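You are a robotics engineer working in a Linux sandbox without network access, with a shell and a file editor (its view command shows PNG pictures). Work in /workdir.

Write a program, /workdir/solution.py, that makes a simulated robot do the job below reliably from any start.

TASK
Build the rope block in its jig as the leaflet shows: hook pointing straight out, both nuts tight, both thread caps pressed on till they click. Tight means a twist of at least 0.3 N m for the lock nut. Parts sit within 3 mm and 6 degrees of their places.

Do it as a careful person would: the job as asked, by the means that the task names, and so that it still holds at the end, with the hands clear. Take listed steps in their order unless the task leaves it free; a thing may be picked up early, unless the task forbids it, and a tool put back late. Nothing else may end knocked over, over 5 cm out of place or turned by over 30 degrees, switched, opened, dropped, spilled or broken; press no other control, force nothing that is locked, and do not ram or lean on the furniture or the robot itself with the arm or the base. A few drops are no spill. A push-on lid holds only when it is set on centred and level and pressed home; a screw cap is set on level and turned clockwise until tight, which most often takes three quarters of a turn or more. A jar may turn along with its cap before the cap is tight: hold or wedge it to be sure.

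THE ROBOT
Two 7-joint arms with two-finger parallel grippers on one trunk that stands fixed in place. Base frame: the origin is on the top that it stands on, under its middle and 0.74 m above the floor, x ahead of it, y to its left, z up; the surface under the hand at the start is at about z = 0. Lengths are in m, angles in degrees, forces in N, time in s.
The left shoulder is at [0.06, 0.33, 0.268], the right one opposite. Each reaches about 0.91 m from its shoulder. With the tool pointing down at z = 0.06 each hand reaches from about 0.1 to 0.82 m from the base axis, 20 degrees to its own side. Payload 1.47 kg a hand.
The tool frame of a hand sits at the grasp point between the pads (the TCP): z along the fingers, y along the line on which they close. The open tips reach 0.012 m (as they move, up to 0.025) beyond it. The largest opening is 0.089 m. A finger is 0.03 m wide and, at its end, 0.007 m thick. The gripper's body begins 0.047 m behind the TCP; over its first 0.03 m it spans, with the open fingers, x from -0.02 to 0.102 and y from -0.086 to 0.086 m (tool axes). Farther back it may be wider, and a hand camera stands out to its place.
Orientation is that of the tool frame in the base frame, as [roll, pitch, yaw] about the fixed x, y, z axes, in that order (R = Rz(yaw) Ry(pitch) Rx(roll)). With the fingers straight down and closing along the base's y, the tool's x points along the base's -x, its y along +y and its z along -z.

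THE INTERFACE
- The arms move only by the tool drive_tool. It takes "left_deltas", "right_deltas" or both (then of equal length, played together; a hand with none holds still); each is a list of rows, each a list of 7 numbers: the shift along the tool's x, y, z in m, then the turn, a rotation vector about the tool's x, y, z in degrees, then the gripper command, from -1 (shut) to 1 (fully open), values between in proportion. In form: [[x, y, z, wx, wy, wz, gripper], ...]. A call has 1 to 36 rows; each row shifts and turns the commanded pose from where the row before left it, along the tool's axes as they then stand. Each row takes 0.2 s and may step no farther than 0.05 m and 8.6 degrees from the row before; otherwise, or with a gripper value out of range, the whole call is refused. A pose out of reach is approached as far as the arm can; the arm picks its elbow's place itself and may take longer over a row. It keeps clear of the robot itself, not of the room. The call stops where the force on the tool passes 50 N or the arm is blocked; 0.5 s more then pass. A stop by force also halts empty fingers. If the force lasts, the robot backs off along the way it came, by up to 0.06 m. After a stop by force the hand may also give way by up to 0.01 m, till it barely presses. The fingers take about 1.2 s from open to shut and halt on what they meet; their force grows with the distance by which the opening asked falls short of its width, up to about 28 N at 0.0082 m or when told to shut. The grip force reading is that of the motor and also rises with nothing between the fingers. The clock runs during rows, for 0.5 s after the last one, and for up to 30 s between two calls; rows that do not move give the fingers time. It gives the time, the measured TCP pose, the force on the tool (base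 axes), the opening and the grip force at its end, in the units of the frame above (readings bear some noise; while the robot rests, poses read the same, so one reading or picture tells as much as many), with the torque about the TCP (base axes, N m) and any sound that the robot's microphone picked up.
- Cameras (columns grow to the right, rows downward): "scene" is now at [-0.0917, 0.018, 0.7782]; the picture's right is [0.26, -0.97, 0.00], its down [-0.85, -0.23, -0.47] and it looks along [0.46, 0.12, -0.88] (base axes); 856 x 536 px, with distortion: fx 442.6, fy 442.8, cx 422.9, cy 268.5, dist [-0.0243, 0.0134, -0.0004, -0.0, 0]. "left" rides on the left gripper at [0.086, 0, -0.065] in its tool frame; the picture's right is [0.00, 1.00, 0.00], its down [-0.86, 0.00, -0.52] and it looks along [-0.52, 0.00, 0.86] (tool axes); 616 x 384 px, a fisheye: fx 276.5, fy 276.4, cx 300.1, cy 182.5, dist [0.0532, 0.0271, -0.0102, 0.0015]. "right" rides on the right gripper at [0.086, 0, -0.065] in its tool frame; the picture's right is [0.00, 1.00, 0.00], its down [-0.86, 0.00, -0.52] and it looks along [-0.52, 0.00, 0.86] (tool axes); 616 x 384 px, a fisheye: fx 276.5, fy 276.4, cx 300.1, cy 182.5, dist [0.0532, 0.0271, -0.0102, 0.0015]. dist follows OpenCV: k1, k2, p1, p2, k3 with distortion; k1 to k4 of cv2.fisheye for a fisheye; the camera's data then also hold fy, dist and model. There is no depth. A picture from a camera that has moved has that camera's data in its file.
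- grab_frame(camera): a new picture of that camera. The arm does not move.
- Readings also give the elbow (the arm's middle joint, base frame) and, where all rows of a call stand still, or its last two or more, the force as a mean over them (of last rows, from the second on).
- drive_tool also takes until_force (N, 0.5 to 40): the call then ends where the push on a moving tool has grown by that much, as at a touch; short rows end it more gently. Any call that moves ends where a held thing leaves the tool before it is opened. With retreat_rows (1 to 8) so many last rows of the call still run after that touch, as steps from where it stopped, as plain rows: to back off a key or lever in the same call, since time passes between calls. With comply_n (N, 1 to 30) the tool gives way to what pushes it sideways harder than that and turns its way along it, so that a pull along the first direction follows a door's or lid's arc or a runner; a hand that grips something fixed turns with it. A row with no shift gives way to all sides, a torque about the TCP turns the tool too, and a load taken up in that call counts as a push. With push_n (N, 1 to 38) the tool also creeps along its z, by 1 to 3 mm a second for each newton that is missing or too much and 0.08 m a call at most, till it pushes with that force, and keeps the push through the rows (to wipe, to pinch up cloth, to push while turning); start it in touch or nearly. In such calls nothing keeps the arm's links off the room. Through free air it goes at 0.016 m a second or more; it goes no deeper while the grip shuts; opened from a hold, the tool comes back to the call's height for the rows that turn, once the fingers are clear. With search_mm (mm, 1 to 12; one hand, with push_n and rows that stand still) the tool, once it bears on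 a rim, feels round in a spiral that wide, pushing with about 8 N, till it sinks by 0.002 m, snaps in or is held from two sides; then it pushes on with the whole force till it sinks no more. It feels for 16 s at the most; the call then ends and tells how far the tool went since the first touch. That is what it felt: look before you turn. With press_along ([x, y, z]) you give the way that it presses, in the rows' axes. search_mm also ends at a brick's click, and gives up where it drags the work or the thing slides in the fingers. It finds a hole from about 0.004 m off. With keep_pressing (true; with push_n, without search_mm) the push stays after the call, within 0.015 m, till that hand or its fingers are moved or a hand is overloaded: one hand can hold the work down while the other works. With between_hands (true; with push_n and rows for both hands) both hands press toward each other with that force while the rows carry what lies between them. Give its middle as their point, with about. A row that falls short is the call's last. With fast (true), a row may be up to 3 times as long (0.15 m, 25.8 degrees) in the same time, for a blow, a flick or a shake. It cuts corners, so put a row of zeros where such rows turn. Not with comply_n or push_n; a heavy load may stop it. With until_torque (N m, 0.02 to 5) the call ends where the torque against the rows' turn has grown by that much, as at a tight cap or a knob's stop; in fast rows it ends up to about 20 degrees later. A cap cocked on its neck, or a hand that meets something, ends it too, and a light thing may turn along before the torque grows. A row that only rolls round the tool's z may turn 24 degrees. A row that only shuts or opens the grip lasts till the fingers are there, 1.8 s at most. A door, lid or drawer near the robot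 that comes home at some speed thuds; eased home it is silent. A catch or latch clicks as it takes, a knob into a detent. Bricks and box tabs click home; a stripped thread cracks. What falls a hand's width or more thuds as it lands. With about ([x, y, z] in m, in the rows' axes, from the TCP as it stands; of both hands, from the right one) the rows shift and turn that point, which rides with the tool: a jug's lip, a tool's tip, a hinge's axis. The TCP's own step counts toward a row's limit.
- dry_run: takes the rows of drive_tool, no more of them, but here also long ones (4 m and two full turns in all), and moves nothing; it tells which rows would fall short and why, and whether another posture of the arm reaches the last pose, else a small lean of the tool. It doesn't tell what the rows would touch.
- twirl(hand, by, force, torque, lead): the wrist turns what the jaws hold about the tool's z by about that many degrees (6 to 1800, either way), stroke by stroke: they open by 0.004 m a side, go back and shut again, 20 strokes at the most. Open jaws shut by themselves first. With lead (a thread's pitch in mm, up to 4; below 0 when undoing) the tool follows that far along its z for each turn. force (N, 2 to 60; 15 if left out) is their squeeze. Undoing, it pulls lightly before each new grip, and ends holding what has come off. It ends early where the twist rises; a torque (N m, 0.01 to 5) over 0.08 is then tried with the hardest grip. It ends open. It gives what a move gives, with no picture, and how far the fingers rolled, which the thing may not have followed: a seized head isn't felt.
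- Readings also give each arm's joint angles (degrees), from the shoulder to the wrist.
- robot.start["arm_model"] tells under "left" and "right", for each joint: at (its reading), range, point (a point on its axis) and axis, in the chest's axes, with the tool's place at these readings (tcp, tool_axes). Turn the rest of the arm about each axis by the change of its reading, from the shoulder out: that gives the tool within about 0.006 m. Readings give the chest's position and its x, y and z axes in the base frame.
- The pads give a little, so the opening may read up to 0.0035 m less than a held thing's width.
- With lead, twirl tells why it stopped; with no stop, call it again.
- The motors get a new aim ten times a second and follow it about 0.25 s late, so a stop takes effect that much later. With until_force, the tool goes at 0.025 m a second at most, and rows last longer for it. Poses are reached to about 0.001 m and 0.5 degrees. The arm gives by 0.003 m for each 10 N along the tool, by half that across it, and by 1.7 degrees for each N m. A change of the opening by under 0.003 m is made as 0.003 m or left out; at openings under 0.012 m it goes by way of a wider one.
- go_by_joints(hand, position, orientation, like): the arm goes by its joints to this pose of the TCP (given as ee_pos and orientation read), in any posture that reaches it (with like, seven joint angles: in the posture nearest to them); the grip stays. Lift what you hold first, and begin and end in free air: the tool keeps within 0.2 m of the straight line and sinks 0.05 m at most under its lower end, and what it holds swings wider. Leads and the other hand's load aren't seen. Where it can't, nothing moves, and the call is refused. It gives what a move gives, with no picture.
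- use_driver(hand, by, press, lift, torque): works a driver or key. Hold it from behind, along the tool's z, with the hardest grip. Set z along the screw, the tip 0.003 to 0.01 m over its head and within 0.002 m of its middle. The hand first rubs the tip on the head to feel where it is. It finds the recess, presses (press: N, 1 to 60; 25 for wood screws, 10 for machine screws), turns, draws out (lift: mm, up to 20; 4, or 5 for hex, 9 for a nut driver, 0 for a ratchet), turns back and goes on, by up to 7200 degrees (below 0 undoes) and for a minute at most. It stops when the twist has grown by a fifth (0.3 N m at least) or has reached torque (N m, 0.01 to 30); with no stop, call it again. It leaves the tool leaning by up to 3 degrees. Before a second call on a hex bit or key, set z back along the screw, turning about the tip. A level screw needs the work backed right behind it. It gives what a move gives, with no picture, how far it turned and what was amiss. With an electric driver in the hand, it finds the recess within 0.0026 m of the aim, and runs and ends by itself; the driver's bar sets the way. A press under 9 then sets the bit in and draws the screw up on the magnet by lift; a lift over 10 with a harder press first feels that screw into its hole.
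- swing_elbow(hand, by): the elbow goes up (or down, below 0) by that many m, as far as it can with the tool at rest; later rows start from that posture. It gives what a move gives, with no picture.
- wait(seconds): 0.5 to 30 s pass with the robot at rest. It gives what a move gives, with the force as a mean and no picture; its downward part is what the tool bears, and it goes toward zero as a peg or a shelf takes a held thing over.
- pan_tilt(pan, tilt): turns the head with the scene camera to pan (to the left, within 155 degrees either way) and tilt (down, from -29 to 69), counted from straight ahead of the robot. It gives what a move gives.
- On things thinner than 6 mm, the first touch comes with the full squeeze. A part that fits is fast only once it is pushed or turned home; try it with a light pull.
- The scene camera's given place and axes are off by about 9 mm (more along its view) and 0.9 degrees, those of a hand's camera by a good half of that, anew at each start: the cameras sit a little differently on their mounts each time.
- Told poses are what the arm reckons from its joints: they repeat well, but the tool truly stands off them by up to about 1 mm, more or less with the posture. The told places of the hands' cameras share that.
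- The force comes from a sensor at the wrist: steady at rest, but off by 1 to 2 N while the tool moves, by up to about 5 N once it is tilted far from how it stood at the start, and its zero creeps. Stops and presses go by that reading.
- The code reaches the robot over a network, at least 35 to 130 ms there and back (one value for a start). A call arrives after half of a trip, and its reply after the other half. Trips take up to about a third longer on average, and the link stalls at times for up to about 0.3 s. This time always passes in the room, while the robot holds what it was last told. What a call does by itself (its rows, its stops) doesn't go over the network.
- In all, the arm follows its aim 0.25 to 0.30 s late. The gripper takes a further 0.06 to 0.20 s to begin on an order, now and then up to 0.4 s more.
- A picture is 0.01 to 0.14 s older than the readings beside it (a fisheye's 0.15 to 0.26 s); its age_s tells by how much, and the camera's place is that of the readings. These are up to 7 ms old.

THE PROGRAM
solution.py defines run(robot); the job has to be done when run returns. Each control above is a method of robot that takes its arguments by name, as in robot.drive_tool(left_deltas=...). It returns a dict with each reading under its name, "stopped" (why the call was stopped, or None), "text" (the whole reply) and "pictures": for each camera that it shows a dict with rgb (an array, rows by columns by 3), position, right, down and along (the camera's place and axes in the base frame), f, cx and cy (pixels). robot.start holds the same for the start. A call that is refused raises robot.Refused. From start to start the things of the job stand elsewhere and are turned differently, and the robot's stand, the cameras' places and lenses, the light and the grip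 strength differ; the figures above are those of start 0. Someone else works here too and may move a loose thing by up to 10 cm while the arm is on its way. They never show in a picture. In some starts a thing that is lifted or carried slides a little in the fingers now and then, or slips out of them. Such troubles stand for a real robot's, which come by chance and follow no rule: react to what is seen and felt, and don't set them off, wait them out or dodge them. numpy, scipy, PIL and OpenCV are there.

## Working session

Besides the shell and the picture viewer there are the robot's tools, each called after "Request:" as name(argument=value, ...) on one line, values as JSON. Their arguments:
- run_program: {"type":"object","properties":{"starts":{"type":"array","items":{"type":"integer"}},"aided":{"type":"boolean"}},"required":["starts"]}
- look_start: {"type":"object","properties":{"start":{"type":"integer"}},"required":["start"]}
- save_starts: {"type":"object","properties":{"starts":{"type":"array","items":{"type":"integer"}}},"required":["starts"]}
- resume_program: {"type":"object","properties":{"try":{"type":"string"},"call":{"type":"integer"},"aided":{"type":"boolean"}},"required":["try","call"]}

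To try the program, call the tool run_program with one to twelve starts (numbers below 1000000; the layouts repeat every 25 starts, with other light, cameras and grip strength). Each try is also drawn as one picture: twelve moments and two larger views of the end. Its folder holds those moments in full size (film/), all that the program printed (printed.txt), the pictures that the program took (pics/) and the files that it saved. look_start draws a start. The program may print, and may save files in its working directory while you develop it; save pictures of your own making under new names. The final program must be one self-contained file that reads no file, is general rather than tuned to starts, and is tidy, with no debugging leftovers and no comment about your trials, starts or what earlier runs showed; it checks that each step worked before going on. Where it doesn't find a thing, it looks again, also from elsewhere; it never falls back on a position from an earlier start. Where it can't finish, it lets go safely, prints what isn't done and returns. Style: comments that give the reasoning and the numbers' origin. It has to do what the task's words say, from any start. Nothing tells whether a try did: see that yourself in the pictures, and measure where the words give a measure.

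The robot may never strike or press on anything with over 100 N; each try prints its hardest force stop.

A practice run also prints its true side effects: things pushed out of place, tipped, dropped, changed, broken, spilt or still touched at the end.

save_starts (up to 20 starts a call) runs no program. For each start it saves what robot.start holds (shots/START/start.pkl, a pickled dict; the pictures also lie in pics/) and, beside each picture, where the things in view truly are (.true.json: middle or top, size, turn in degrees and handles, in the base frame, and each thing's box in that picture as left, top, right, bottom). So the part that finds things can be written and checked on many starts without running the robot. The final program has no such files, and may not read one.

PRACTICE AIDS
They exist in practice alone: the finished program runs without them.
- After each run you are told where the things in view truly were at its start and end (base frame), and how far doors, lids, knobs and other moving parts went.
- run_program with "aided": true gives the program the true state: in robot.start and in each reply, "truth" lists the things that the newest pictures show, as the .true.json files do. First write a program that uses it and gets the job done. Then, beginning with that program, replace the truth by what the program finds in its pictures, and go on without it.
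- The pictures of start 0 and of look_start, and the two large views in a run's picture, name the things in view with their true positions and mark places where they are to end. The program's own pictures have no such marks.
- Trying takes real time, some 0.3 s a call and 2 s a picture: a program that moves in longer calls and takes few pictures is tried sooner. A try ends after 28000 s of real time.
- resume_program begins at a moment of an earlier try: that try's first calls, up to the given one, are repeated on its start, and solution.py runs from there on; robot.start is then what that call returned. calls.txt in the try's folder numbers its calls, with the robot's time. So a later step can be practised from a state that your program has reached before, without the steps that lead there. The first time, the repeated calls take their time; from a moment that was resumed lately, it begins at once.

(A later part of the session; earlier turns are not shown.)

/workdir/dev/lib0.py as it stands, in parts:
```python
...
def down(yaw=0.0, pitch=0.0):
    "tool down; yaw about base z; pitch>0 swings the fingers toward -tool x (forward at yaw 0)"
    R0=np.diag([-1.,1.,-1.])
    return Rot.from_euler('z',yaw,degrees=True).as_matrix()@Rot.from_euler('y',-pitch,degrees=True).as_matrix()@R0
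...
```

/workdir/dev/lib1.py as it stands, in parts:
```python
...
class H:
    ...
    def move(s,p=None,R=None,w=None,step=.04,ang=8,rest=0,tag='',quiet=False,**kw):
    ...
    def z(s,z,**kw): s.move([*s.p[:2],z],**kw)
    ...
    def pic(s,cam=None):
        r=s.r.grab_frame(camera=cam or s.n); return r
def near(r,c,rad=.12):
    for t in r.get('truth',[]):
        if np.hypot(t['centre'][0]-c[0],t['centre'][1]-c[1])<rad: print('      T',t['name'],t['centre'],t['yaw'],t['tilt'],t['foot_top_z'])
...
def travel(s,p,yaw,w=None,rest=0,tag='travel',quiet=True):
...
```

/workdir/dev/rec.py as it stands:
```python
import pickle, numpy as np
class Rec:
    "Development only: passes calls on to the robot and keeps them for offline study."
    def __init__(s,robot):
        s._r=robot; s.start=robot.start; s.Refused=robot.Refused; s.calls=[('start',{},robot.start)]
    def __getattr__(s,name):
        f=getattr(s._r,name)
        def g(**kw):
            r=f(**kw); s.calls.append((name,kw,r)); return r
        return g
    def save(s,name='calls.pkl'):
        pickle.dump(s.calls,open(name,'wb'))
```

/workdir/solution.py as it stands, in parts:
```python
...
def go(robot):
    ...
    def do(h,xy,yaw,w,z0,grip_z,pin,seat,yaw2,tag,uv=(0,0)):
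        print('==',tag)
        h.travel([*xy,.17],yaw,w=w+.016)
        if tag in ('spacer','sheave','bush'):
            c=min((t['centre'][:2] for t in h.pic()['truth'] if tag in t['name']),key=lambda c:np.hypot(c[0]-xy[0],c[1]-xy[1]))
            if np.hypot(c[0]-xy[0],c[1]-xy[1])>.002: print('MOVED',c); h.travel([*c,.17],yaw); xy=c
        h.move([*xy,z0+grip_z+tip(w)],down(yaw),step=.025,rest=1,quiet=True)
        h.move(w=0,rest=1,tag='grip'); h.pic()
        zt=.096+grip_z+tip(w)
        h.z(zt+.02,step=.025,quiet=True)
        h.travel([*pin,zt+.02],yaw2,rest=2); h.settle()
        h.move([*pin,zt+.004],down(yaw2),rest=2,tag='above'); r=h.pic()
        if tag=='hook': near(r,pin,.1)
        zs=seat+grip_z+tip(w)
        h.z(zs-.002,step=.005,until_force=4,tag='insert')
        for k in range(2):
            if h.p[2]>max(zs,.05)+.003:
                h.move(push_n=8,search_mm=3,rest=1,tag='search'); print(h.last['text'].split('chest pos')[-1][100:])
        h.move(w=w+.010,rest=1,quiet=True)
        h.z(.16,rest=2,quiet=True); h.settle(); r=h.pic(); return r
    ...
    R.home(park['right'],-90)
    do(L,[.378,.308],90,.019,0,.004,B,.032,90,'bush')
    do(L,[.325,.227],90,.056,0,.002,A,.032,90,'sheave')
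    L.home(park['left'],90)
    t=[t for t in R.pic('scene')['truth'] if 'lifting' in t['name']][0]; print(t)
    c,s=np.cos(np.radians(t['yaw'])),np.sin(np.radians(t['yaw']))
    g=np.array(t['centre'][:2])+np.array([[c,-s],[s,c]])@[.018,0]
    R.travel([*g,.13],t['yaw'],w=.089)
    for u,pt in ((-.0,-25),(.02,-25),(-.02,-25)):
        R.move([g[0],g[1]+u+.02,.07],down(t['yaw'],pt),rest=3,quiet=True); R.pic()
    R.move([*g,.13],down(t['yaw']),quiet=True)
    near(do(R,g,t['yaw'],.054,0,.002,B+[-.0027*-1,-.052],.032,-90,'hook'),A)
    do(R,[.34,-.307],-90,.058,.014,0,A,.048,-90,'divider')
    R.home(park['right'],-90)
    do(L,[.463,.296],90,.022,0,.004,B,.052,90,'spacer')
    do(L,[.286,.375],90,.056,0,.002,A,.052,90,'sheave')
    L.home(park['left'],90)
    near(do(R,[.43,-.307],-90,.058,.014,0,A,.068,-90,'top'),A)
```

View /tmp/m_a.png

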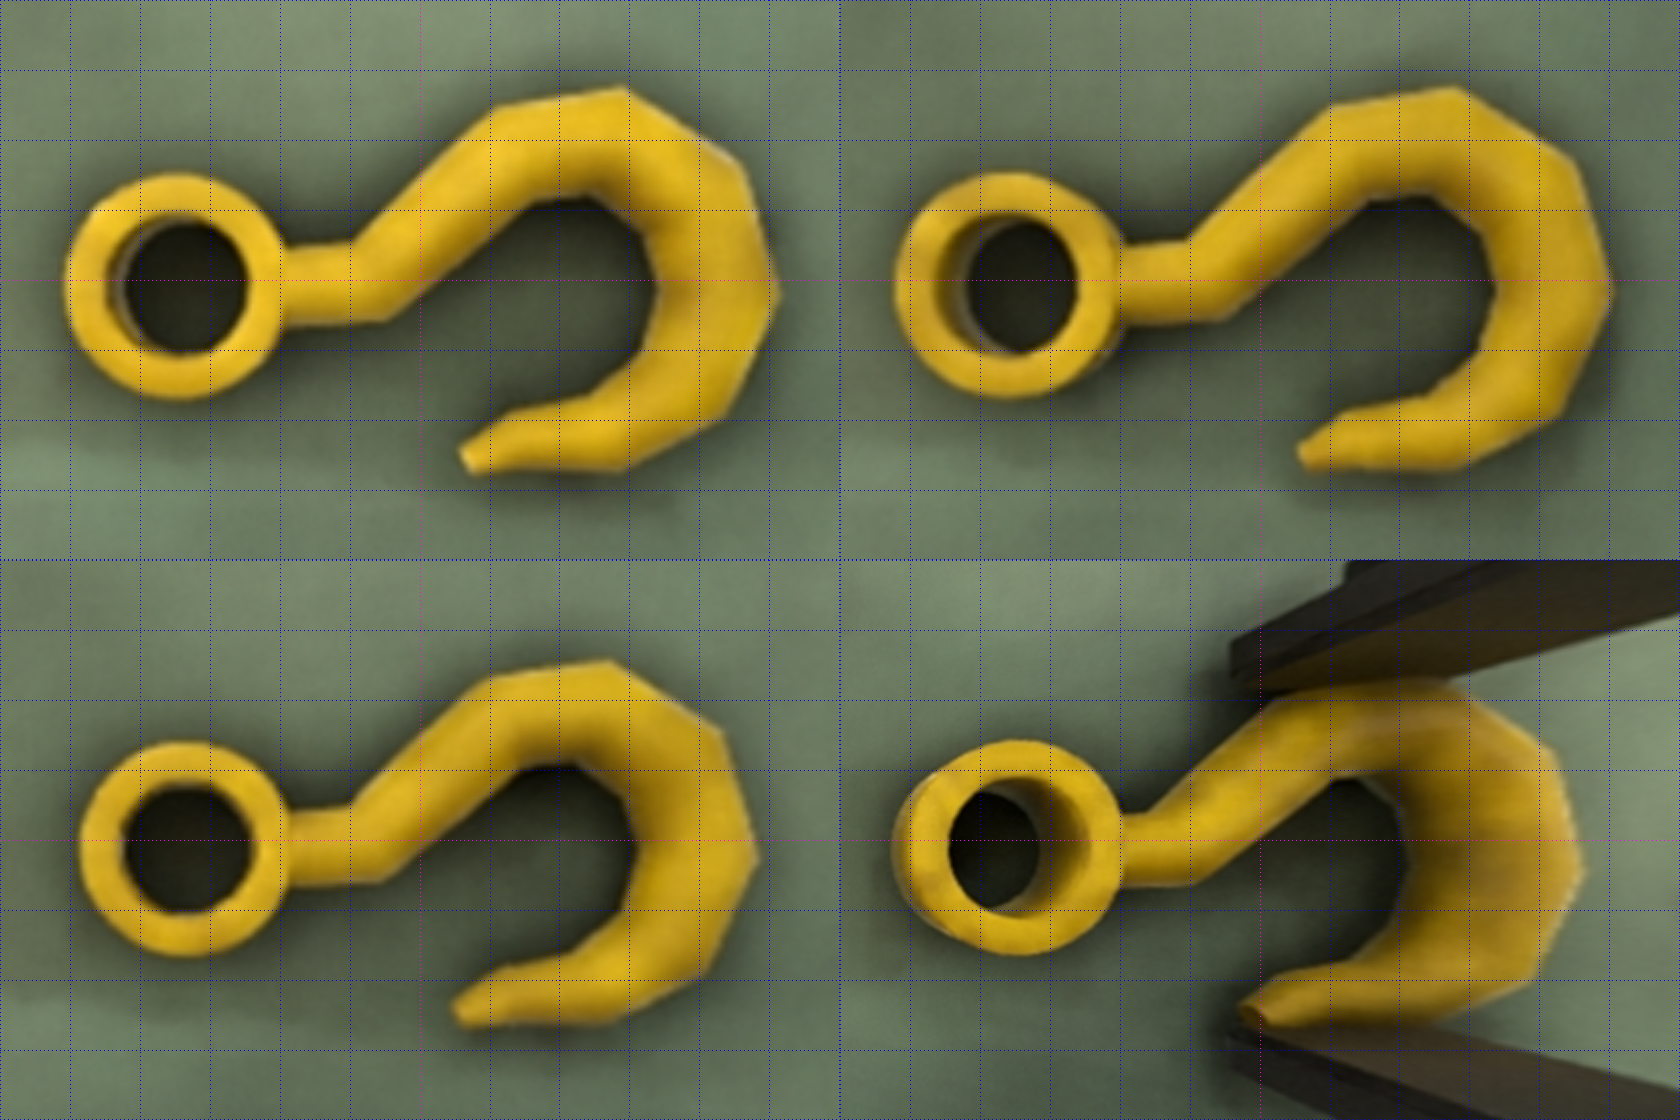

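```bash
cd /workdir && python3 - <<'EOF'
s=open('solution.py').read()
a=s.index("        for k in range(2):"); b=s.index("        h.move(w=w+.010")
s=s[:a]+"""        for k in range(12):
            if h.p[2]<max(zs,.05)+.002: break
            rr=.0009*(1+k//6); an=k*np.pi/3*5
            q=np.array(pin)+rr*np.array([np.cos(an),np.sin(an)])
            h.move([*q,h.p[2]+.0015],down(yaw2),quiet=True)
            h.z(zs-.002,step=.003,until_force=3,tag='peck')
"""+s[b:]
s=s.replace("B+[-.0027*-1,-.052],.032,-90","B+[-.0002,-.0517],.032,-88.3")
a=s.index("    for u,pt in"); b=s.index("    near(do(R,g")
s=s[:a]+s[b:]
s+="""    R.travel([.466,-.237,.17],-90,w=.04,rest=2); R.pic()
"""
open('solution.py','w').write(s)
EOF
```

```text
(no output)
```

Request:
run_program(starts=[1], aided=true)

```text
start 1: the program ran to its end; ended at 334 s after 256 calls; force stops 0; side effects: none; picture: runs/010_start1/film.png
truly, at the start (base frame, m): rope sheave middle [0.286, 0.375, 0.008], turned 148.0 degrees; rope sheave middle [0.325, 0.227, 0.008], turned 17.0 degrees; rope sheave middle [0.235, 0.108, 0.008], turned 155.0 degrees; divider plate middle [0.25, -0.323, 0.016], turned -90.0 degrees; black spacer middle [0.401, -0.113, 0.008], turned -75.0 degrees; divider plate middle [0.34, -0.323, 0.016], turned -90.0 degrees; black spacer middle [0.463, 0.296, 0.008], turned -43.0 degrees; top cheek plate middle [0.43, -0.323, 0.017], turned -90.0 degrees; brass hook bush middle [0.378, 0.308, 0.008], turned -171.0 degrees; lifting hook middle [0.471, 0.017, 0.008], turned 93.0 degrees; lock nut middle [0.341, 0.301, 0.006], turned 4.0 degrees; thread cap middle [0.467, -0.107, 0.008], turned 108.0 degrees; lock nut middle [0.466, -0.237, 0.006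], turned 136.0 degrees; thread cap middle [0.212, -0.106, 0.008], turned 99.0 degrees; block leaflet middle [0.627, -0.119, 0.133], turned -90.0 degrees; pinned cheek plate middle [0.3, -0.046, 0.051], turned -90.0 degrees
truly, at the end (base frame, m): rope sheave middle [0.299, -0.029, 0.068], turned 145.0 degrees; rope sheave middle [0.299, -0.029, 0.04], turned 20.0 degrees; rope sheave middle [0.299, -0.029, 0.02], turned 157.0 degrees; divider plate middle [0.3, -0.045, 0.03], turned -87.0 degrees; black spacer middle [0.301, -0.076, 0.02], turned -65.0 degrees; divider plate middle [0.3, -0.045, 0.06], turned -88.0 degrees; black spacer middle [0.301, -0.075, 0.074], turned -43.0 degrees; top cheek plate middle [0.3, -0.044, 0.081], turned -90.0 degrees; brass hook bush middle [0.301, -0.076, 0.04], turned -166.0 degrees; lifting hook middle [0.303, -0.11, 0.046], turned -89.0 degrees; lock nut middle [0.341, 0.301, 0.006], turned 4.0 degrees; thread cap middle [0.467, -0.107, 0.008], turned 108.0 degrees; lock nut middle [0.466, -0.237, 0.006], turned 136.0 degrees; thread cap middle [0.212, -0.106, 0.008], turned 99.0 degrees; block leaflet middle [0.627, -0.119, 0.133], turned -90.0 degrees; blue box spanner middle [0.33, -0.45, 0.054], turned 0.0 degrees
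 0.0983] o=[-180.0, 0.1, 90.0] F=[-0.1, 0.3, -1.5] M=[-0.03, -0.02, 0.0] w=0.058 gf=27.1 stopped in row 3 (right hand): t {}
r peck t=309.7 p=[0.2999, -0.031, 0.0986] o=[-180.0, 0.1, 90.0] F=[0.4, 0.4, -1.6] M=[-0.04, 0.05, 0.0] w=0.058 gf=27.3 stopped in row 3 (right hand): t {}
r peck t=311.6 p=[0.2995, -0.0299, 0.0984] o=[-180.0, 0.1, 90.1] F=[1.5, 0.6, -1.9] M=[-0.05, 0.1, 0.04] w=0.058 gf=27.2 stopped in row 3 (right hand): t {}
r peck t=313.6 p=[0.2999, -0.029, 0.0982] o=[-180.0, -0.5, 90.1] F=[0.5, -0.2, -2.1] M=[-0.02, -0.01, 0.02] w=0.058 gf=27.1 stopped in row 3 (right hand): t {}
r peck t=315.7 p=[0.3, -0.0289, 0.0982] o=[-180.0, 0.2, 89.9] F=[0.7, -0.5, -2.0] M=[0.01, 0.03, 0.02] w=0.058 gf=27.7 stopped in row 3 (right hand): t {}
r peck t=317.7 p=[0.301, -0.0293, 0.0987] o=[-180.0, 0.1, 89.9] F=[-0.5, 0.1, -1.4] M=[-0.03, 0.03, -0.01] w=0.058 gf=27.7 stopped in row 3 (right hand): t {}
r peck t=319.8 p=[0.3009, -0.0306, 0.0983] o=[-180.0, -0.4, 89.9] F=[-0.4, 0.5, -1.6] M=[0.0, 0.06, 0.01] w=0.058 gf=27.7 stopped in row 3 (right hand): t {}
r peck t=321.8 p=[0.3002, -0.0313, 0.0985] o=[180.0, 0.1, 89.9] F=[0.0, 0.9, -2.0] M=[0.04, 0.03, 0.0] w=0.058 gf=27.6 stopped in row 3 (right hand): t {}
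r peck t=323.8 p=[0.2986, -0.0302, 0.0982] o=[-180.0, 0.0, 90.5] F=[1.6, 0.3, -2.1] M=[0.02, 0.03, 0.06] w=0.058 gf=27.3 stopped in row 3 (right hand): t {}
r peck t=325.8 p=[0.2996, -0.0293, 0.0987] o=[-180.0, 0.2, 90.0] F=[0.7, -1.2, -1.9] M=[-0.02, -0.02, 0.04] w=0.058 gf=27.5 stopped in row 3 (right hand): t {}
r peck t=327.8 p=[0.3, -0.0286, 0.098] o=[-180.0, 0.5, 90.0] F=[0.2, -2.4, -1.3] M=[-0.14, -0.01, -0.01] w=0.058 gf=27.9 stopped in row 3 (right hand): t {}
   resync [-0.1  0.4  0.1]
      T rope sheave [0.299, -0.029, 0.068] 145.0 5 [0.056, 0.079]
      T rope sheave [0.299, -0.029, 0.04] 20.0 0 [0.032, 0.048]
      T rope sheave [0.299, -0.029, 0.02] 157.0 0 [0.012, 0.028]
      T divider plate [0.3, -0.045, 0.03] -87.0 0 [0.028, 0.032]
      T divider plate [0.3, -0.045, 0.06] -88.0 9 [0.051, 0.069]
      T black spacer [0.301, -0.075, 0.074] -43.0 9 [0.064, 0.085]
      T top cheek plate [0.3, -0.044, 0.081] -90.0 8 [0.072, 0.09]
      T brass hook bush [0.301, -0.076, 0.04] -166.0 0 [0.032, 0.048]
      T lifting hook [0.303, -0.11, 0.046] -89.0 9 [0.03, 0.062]
      T thread cap [0.212, -0.106, 0.008] 99.0 0 [0.0, 0.015]
      T pinned cheek plate [0.3, -0.045, 0.051] -88.0 0 [0.006, 0.096]
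   J [8.0, -6.1, 4.8, 133.7, 0.6, 52.4, -77.5]
```

```bash
cd /workdir; d=$(ls -d runs/* | tail -1); echo $d; cat $d/printed.txt | cut -c1-130 | grep -E '==|peck|insert|MOVED|above'
```

```text
runs/010_start1
== spacer
r above t=15.2 p=[0.2994, -0.0756, 0.1312] o=[-180.0, -0.3, 89.9] F=[0.3, -0.1, -0.1] M=[0.03, 0.04, 0.0] w=0.0212 gf=27.8  {}
r insert t=19.9 p=[0.3002, -0.0754, 0.0498] o=[-180.0, -0.3, 89.9] F=[0.4, -0.1, 0.0] M=[0.03, 0.06, 0.01] w=0.0212 gf=27.9 stoppe
== sheave
r above t=33.8 p=[0.3, -0.0296, 0.1242] o=[-179.9, 0.1, 89.9] F=[-0.2, -0.2, -1.9] M=[0.04, -0.03, 0.01] w=0.056 gf=27.8  {}
r insert t=37.8 p=[0.3011, -0.0291, 0.0499] o=[-179.9, 0.1, 89.9] F=[0.3, -0.2, -1.8] M=[0.03, 0.05, 0.0] w=0.056 gf=27.4 stopped 
== divider
r above t=54.3 p=[0.3008, -0.03, 0.1214] o=[-180.0, -0.1, 90.0] F=[-0.1, -0.2, -1.3] M=[0.05, -0.01, 0.01] w=0.058 gf=26.7  {}
r insert t=58.3 p=[0.3009, -0.0293, 0.0495] o=[-180.0, -0.1, 90.0] F=[0.5, 0.3, 0.9] M=[0.0, 0.03, 0.02] w=0.058 gf=27.3 stopped i
== bush
l above t=77.0 p=[0.2996, -0.0751, 0.1303] o=[-179.9, -0.2, -90.0] F=[-0.1, -0.3, -0.3] M=[0.04, 0.0, 0.01] w=0.0184 gf=27.6  {}
l insert t=80.9 p=[0.3003, -0.0757, 0.0614] o=[-179.9, -0.2, -90.0] F=[0.1, -0.2, 0.6] M=[0.02, 0.01, 0.01] w=0.0184 gf=27.6 stopp
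== sheave
l above t=96.5 p=[0.3002, -0.0294, 0.1235] o=[179.9, -0.2, -90.1] F=[-0.1, -0.3, -1.9] M=[0.05, -0.01, 0.01] w=0.0556 gf=28.1  {}
l insert t=100.4 p=[0.3, -0.0296, 0.0567] o=[179.9, -0.2, -90.1] F=[0.1, -0.3, -1.5] M=[0.04, 0.0, 0.01] w=0.0556 gf=27.1 stopped 
== hook
r above t=125.0 p=[0.2997, -0.1274, 0.1245] o=[179.8, 0.2, 91.6] F=[0.1, 0.0, -1.9] M=[-0.02, 0.02, 0.01] w=0.0528 gf=27.0  {}
r insert t=128.3 p=[0.3004, -0.1274, 0.0716] o=[179.8, 0.0, 91.7] F=[-0.1, 0.1, -2.1] M=[-0.03, -0.01, 0.0] w=0.0528 gf=27.3 stopp
r peck t=130.7 p=[0.3006, -0.1272, 0.0661] o=[-179.7, 0.0, 91.7] F=[-0.2, 0.0, -2.1] M=[-0.02, -0.03, 0.0] w=0.0528 gf=27.6 stoppe
r peck t=133.1 p=[0.3003, -0.1282, 0.0612] o=[179.9, 0.0, 91.7] F=[0.2, 0.0, -1.7] M=[-0.01, 0.03, 0.01] w=0.0528 gf=26.6 stopped 
r peck t=135.1 p=[0.2995, -0.1281, 0.0609] o=[179.8, 0.0, 91.7] F=[0.1, -0.4, -0.5] M=[0.02, 0.03, 0.01] w=0.0528 gf=26.9 stopped 
r peck t=137.1 p=[0.2996, -0.1272, 0.061] o=[-179.6, 0.1, 91.6] F=[0.6, 0.2, -1.3] M=[-0.03, 0.06, 0.01] w=0.0528 gf=27.0 stopped 
r peck t=139.1 p=[0.2996, -0.1274, 0.0609] o=[179.8, 0.1, 91.6] F=[0.0, 0.3, -1.1] M=[-0.03, -0.01, 0.01] w=0.0528 gf=27.2 stopped
r peck t=141.1 p=[0.3001, -0.1262, 0.061] o=[179.9, 0.1, 92.1] F=[0.1, 0.4, -1.3] M=[-0.07, -0.02, 0.01] w=0.0528 gf=27.0 stopped 
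r peck t=143.1 p=[0.3009, -0.1273, 0.0613] o=[179.9, -0.3, 91.6] F=[0.1, 0.0, -1.8] M=[-0.01, 0.01, 0.0] w=0.0528 gf=26.7 stopped 
r peck t=145.1 p=[0.3013, -0.1287, 0.0599] o=[-179.7, 0.3, 91.7] F=[0.4, 0.5, -2.1] M=[-0.1, 0.06, 0.0] w=0.0528 gf=27.5 stopped i
r peck t=147.2 p=[0.2989, -0.1293, 0.0601] o=[179.9, -0.2, 91.6] F=[1.8, 0.6, -2.4] M=[0.01, 0.05, -0.07] w=0.0528 gf=27.2 stopped
r peck t=149.1 p=[0.2985, -0.1286, 0.0601] o=[179.9, -0.2, 91.6] F=[1.0, -0.6, -2.1] M=[-0.02, 0.03, -0.04] w=0.0528 gf=26.9 stopp
r peck t=151.3 p=[0.2983, -0.1259, 0.0598] o=[179.9, 0.4, 91.5] F=[0.7, -2.2, -0.8] M=[-0.09, -0.01, -0.03] w=0.0528 gf=26.6 stopp
r peck t=153.2 p=[0.3001, -0.1261, 0.06] o=[179.9, -0.1, 92.0] F=[-0.1, -0.8, -1.6] M=[-0.03, 0.01, 0.02] w=0.0528 gf=26.8 stopped
== divider
r above t=168.9 p=[0.3005, -0.0301, 0.1211] o=[-179.7, -0.1, 90.0] F=[-0.1, -0.1, -1.3] M=[0.03, -0.01, 0.01] w=0.058 gf=27.3  {}
r insert t=171.7 p=[0.2997, -0.0289, 0.0793] o=[-179.7, -0.1, 89.8] F=[0.1, 1.1, -1.8] M=[0.04, 0.02, -0.05] w=0.058 gf=28.0 stopp
r peck t=173.7 p=[0.3008, -0.0304, 0.0794] o=[179.8, 0.1, 90.2] F=[-1.0, 0.6, -0.3] M=[0.01, -0.03, -0.04] w=0.058 gf=27.6 stopped
r peck t=175.7 p=[0.3006, -0.0303, 0.0795] o=[179.8, 0.1, 90.3] F=[-0.3, -0.3, 0.4] M=[0.03, -0.02, -0.01] w=0.058 gf=27.5 stopped
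r peck t=177.8 p=[0.3007, -0.0306, 0.0792] o=[-179.7, 0.2, 89.8] F=[-0.1, 0.0, 0.3] M=[0.02, -0.01, 0.0] w=0.058 gf=27.1 stopped i
r peck t=179.7 p=[0.2996, -0.0304, 0.0796] o=[-180.0, -0.1, 89.8] F=[1.1, -0.3, -0.8] M=[-0.04, -0.03, 0.0] w=0.058 gf=27.0 stoppe
r peck t=181.6 p=[0.2992, -0.0296, 0.079] o=[-179.9, 0.0, 89.7] F=[1.2, -1.8, -1.9] M=[-0.11, -0.02, -0.01] w=0.058 gf=27.4 stoppe
r peck t=183.6 p=[0.2996, -0.029, 0.0789] o=[-179.8, 0.3, 90.2] F=[0.6, -2.9, -1.1] M=[-0.01, 0.03, 0.02] w=0.058 gf=27.5 stopped 
r peck t=185.4 p=[0.3008, -0.0287, 0.079] o=[179.8, -0.3, 90.3] F=[-2.6, -0.8, -1.7] M=[0.04, -0.02, 0.01] w=0.058 gf=27.4 stopped
r peck t=187.3 p=[0.302, -0.0296, 0.0809] o=[179.9, -0.4, 89.8] F=[-2.0, 1.9, -1.9] M=[0.1, -0.01, 0.0] w=0.058 gf=28.3 stopped in
r peck t=189.6 p=[0.3013, -0.031, 0.0803] o=[179.8, -0.3, 89.8] F=[0.7, 3.2, -2.0] M=[-0.02, -0.03, 0.0] w=0.058 gf=27.1 stopped i
r peck t=191.6 p=[0.2991, -0.0312, 0.0795] o=[179.9, 0.4, 90.2] F=[2.3, 0.0, -0.9] M=[0.05, -0.06, 0.05] w=0.058 gf=27.5 stopped i
r peck t=193.6 p=[0.2984, -0.0295, 0.0796] o=[-179.8, 0.5, 90.2] F=[3.3, -0.7, -2.2] M=[-0.03, -0.04, 0.05] w=0.058 gf=27.6 stoppe
r peck t=195.5 p=[0.2991, -0.0292, 0.079] o=[-179.6, -0.1, 89.7] F=[0.6, -2.5, -1.0] M=[0.04, 0.0, 0.03] w=0.058 gf=27.7 stopped i
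== spacer
l above t=213.1 p=[0.2996, -0.076, 0.1293] o=[-180.0, -0.2, -90.0] F=[-0.3, -0.6, -0.1] M=[0.09, -0.04, 0.0] w=0.022 gf=27.9  {}
l insert t=214.4 p=[0.2996, -0.0757, 0.1237] o=[-180.0, -0.2, -90.0] F=[0.1, -0.8, -0.1] M=[0.13, 0.03, 0.0] w=0.022 gf=28.0 stopp
l peck t=216.3 p=[0.3015, -0.0763, 0.1251] o=[179.9, 0.3, -90.0] F=[-0.3, -0.6, 0.5] M=[0.08, -0.02, 0.0] w=0.022 gf=28.1 stopped 
l peck t=218.3 p=[0.3004, -0.0756, 0.1235] o=[179.9, -0.2, -90.0] F=[-0.5, -0.6, -0.3] M=[0.12, -0.05, 0.01] w=0.022 gf=28.4 stopp
l peck t=220.3 p=[0.2997, -0.0774, 0.1252] o=[-179.6, -0.1, -90.0] F=[0.1, -0.6, 0.6] M=[0.06, 0.04, 0.01] w=0.022 gf=27.8 stopped
l peck t=223.8 p=[0.2992, -0.0754, 0.1016] o=[179.9, 0.4, -90.0] F=[-0.2, -0.3, 0.1] M=[0.08, 0.0, 0.0] w=0.022 gf=27.7 stopped in
l peck t=225.7 p=[0.2991, -0.0748, 0.1014] o=[179.9, -0.1, -90.0] F=[-0.3, -0.6, -0.1] M=[0.09, -0.02, 0.0] w=0.022 gf=28.5 stoppe
l peck t=227.6 p=[0.3008, -0.0748, 0.1031] o=[179.9, -0.1, -90.0] F=[-0.7, -0.4, 0.4] M=[0.1, -0.01, 0.0] w=0.022 gf=27.6 stopped 
l peck t=229.5 p=[0.3009, -0.0752, 0.1032] o=[179.9, -0.1, -90.0] F=[-1.5, -0.1, 0.3] M=[0.08, -0.01, 0.0] w=0.022 gf=27.7 stopped
l peck t=231.4 p=[0.3016, -0.0768, 0.1032] o=[-179.6, 0.0, -90.0] F=[-0.7, -0.1, 0.6] M=[0.1, 0.03, 0.01] w=0.022 gf=28.7 stopped 
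l peck t=233.4 p=[0.3005, -0.0778, 0.1029] o=[179.9, 0.0, -90.0] F=[0.2, 0.0, 0.2] M=[0.14, 0.0, 0.01] w=0.022 gf=27.8 stopped in 
l peck t=235.4 p=[0.2985, -0.0764, 0.1032] o=[179.9, 0.0, -90.0] F=[1.2, -0.2, 0.7] M=[0.12, 0.02, 0.0] w=0.022 gf=28.2 stopped in
l peck t=237.4 p=[0.2986, -0.0746, 0.1029] o=[179.9, -0.1, -90.0] F=[0.9, -1.5, 0.7] M=[0.13, 0.04, 0.0] w=0.022 gf=27.5 stopped i
l peck t=239.4 p=[0.3007, -0.0739, 0.103] o=[179.9, -0.1, -89.9] F=[0.3, -1.5, 0.5] M=[0.09, 0.07, 0.0] w=0.022 gf=27.8 stopped in
== sheave
l above t=258.3 p=[0.3003, -0.0297, 0.1239] o=[-179.7, -0.1, -89.8] F=[0.1, -1.0, -1.8] M=[0.15, 0.04, 0.0] w=0.0552 gf=27.2  {}
l insert t=260.6 p=[0.2999, -0.0301, 0.0958] o=[-179.9, -0.1, -89.9] F=[-1.8, -1.1, -0.8] M=[0.15, 0.08, 0.0] w=0.0552 gf=27.7 sto
l peck t=262.4 p=[0.3008, -0.0293, 0.097] o=[-179.8, -0.1, -89.8] F=[-0.2, -0.7, -2.2] M=[0.04, 0.09, 0.0] w=0.0552 gf=28.0 stoppe
l peck t=264.4 p=[0.301, -0.0304, 0.0969] o=[179.6, 0.4, -90.3] F=[-0.1, -0.3, -1.5] M=[0.05, 0.01, -0.01] w=0.0552 gf=27.7 stoppe
l peck t=267.2 p=[0.2999, -0.0306, 0.0853] o=[-179.8, 0.0, -89.8] F=[-0.1, 0.0, -1.6] M=[0.0, 0.01, 0.0] w=0.0552 gf=27.4 stopped 
l peck t=269.2 p=[0.2993, -0.0302, 0.0844] o=[-179.8, -0.1, -89.8] F=[-0.6, -1.5, -1.5] M=[0.07, 0.0, 0.01] w=0.0552 gf=27.5 stopp
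l peck t=271.2 p=[0.2995, -0.0298, 0.0844] o=[-179.8, -0.2, -90.4] F=[-0.3, -3.5, -2.3] M=[0.08, 0.0, 0.0] w=0.0552 gf=27.0 stoppe
l peck t=273.1 p=[0.3, -0.0282, 0.0847] o=[179.6, 0.3, -89.9] F=[-0.6, -1.4, -1.8] M=[0.06, -0.01, 0.01] w=0.0552 gf=27.6 stopped 
l peck t=275.0 p=[0.3012, -0.0286, 0.0848] o=[179.9, 0.1, -90.0] F=[-3.3, -0.8, -1.1] M=[0.12, -0.04, 0.0] w=0.0552 gf=26.9 stoppe
l peck t=277.0 p=[0.3016, -0.0297, 0.0834] o=[179.9, 0.2, -89.9] F=[-1.3, 1.6, -1.8] M=[0.12, -0.03, 0.0] w=0.0552 gf=27.5 stopped
l peck t=279.0 p=[0.3007, -0.0309, 0.0837] o=[-179.6, 0.2, -89.9] F=[0.7, 2.8, -1.2] M=[0.15, 0.04, 0.01] w=0.0552 gf=27.6 stopped
l peck t=280.9 p=[0.2991, -0.031, 0.0833] o=[-180.0, -0.2, -90.1] F=[0.7, 2.5, -1.9] M=[0.19, -0.06, -0.01] w=0.0552 gf=27.7 stopp
l peck t=282.9 p=[0.2986, -0.03, 0.0837] o=[-179.8, -0.4, -90.2] F=[2.8, -2.7, -3.9] M=[0.12, -0.07, 0.0] w=0.0552 gf=27.3 stopped
l peck t=285.0 p=[0.2987, -0.029, 0.0836] o=[179.7, 0.0, -90.3] F=[-1.1, -2.7, -0.7] M=[0.03, -0.01, 0.0] w=0.0552 gf=27.9 stopped
== top
r above t=301.7 p=[0.3003, -0.0297, 0.1212] o=[179.9, 0.0, 90.0] F=[0.3, 0.6, -1.6] M=[-0.08, 0.04, 0.0] w=0.058 gf=27.8  {}
r insert t=303.7 p=[0.3008, -0.0302, 0.0982] o=[-180.0, 0.1, 89.9] F=[0.3, 0.3, -1.2] M=[-0.04, 0.03, 0.0] w=0.058 gf=27.5 stopped
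r peck t=305.7 p=[0.3001, -0.0293, 0.0983] o=[-180.0, 0.1, 90.0] F=[0.2, 0.4, -2.2] M=[-0.04, 0.03, 0.0] w=0.058 gf=27.3 stopped i
r peck t=307.7 p=[0.301, -0.03, 0.0983] o=[-180.0, 0.1, 90.0] F=[-0.1, 0.3, -1.5] M=[-0.03, -0.02, 0.0] w=0.058 gf=27.1 stopped in
r peck t=309.7 p=[0.2999, -0.031, 0.0986] o=[-180.0, 0.1, 90.0] F=[0.4, 0.4, -1.6] M=[-0.04, 0.05, 0.0] w=0.058 gf=27.3 stopped in
r peck t=311.6 p=[0.2995, -0.0299, 0.0984] o=[-180.0, 0.1, 90.1] F=[1.5, 0.6, -1.9] M=[-0.05, 0.1, 0.04] w=0.058 gf=27.2 stopped i
r peck t=313.6 p=[0.2999, -0.029, 0.0982] o=[-180.0, -0.5, 90.1] F=[0.5, -0.2, -2.1] M=[-0.02, -0.01, 0.02] w=0.058 gf=27.1 stoppe
r peck t=315.7 p=[0.3, -0.0289, 0.0982] o=[-180.0, 0.2, 89.9] F=[0.7, -0.5, -2.0] M=[0.01, 0.03, 0.02] w=0.058 gf=27.7 stopped in 
r peck t=317.7 p=[0.301, -0.0293, 0.0987] o=[-180.0, 0.1, 89.9] F=[-0.5, 0.1, -1.4] M=[-0.03, 0.03, -0.01] w=0.058 gf=27.7 stopped
r peck t=319.8 p=[0.3009, -0.0306, 0.0983] o=[-180.0, -0.4, 89.9] F=[-0.4, 0.5, -1.6] M=[0.0, 0.06, 0.01] w=0.058 gf=27.7 stopped 
r peck t=321.8 p=[0.3002, -0.0313, 0.0985] o=[180.0, 0.1, 89.9] F=[0.0, 0.9, -2.0] M=[0.04, 0.03, 0.0] w=0.058 gf=27.6 stopped in 
r peck t=323.8 p=[0.2986, -0.0302, 0.0982] o=[-180.0, 0.0, 90.5] F=[1.6, 0.3, -2.1] M=[0.02, 0.03, 0.06] w=0.058 gf=27.3 stopped i
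r peck t=325.8 p=[0.2996, -0.0293, 0.0987] o=[-180.0, 0.2, 90.0] F=[0.7, -1.2, -1.9] M=[-0.02, -0.02, 0.04] w=0.058 gf=27.5 stoppe
r peck t=327.8 p=[0.3, -0.0286, 0.098] o=[-180.0, 0.5, 90.0] F=[0.2, -2.4, -1.3] M=[-0.14, -0.01, -0.01] w=0.058 gf=27.9 stopped i
```

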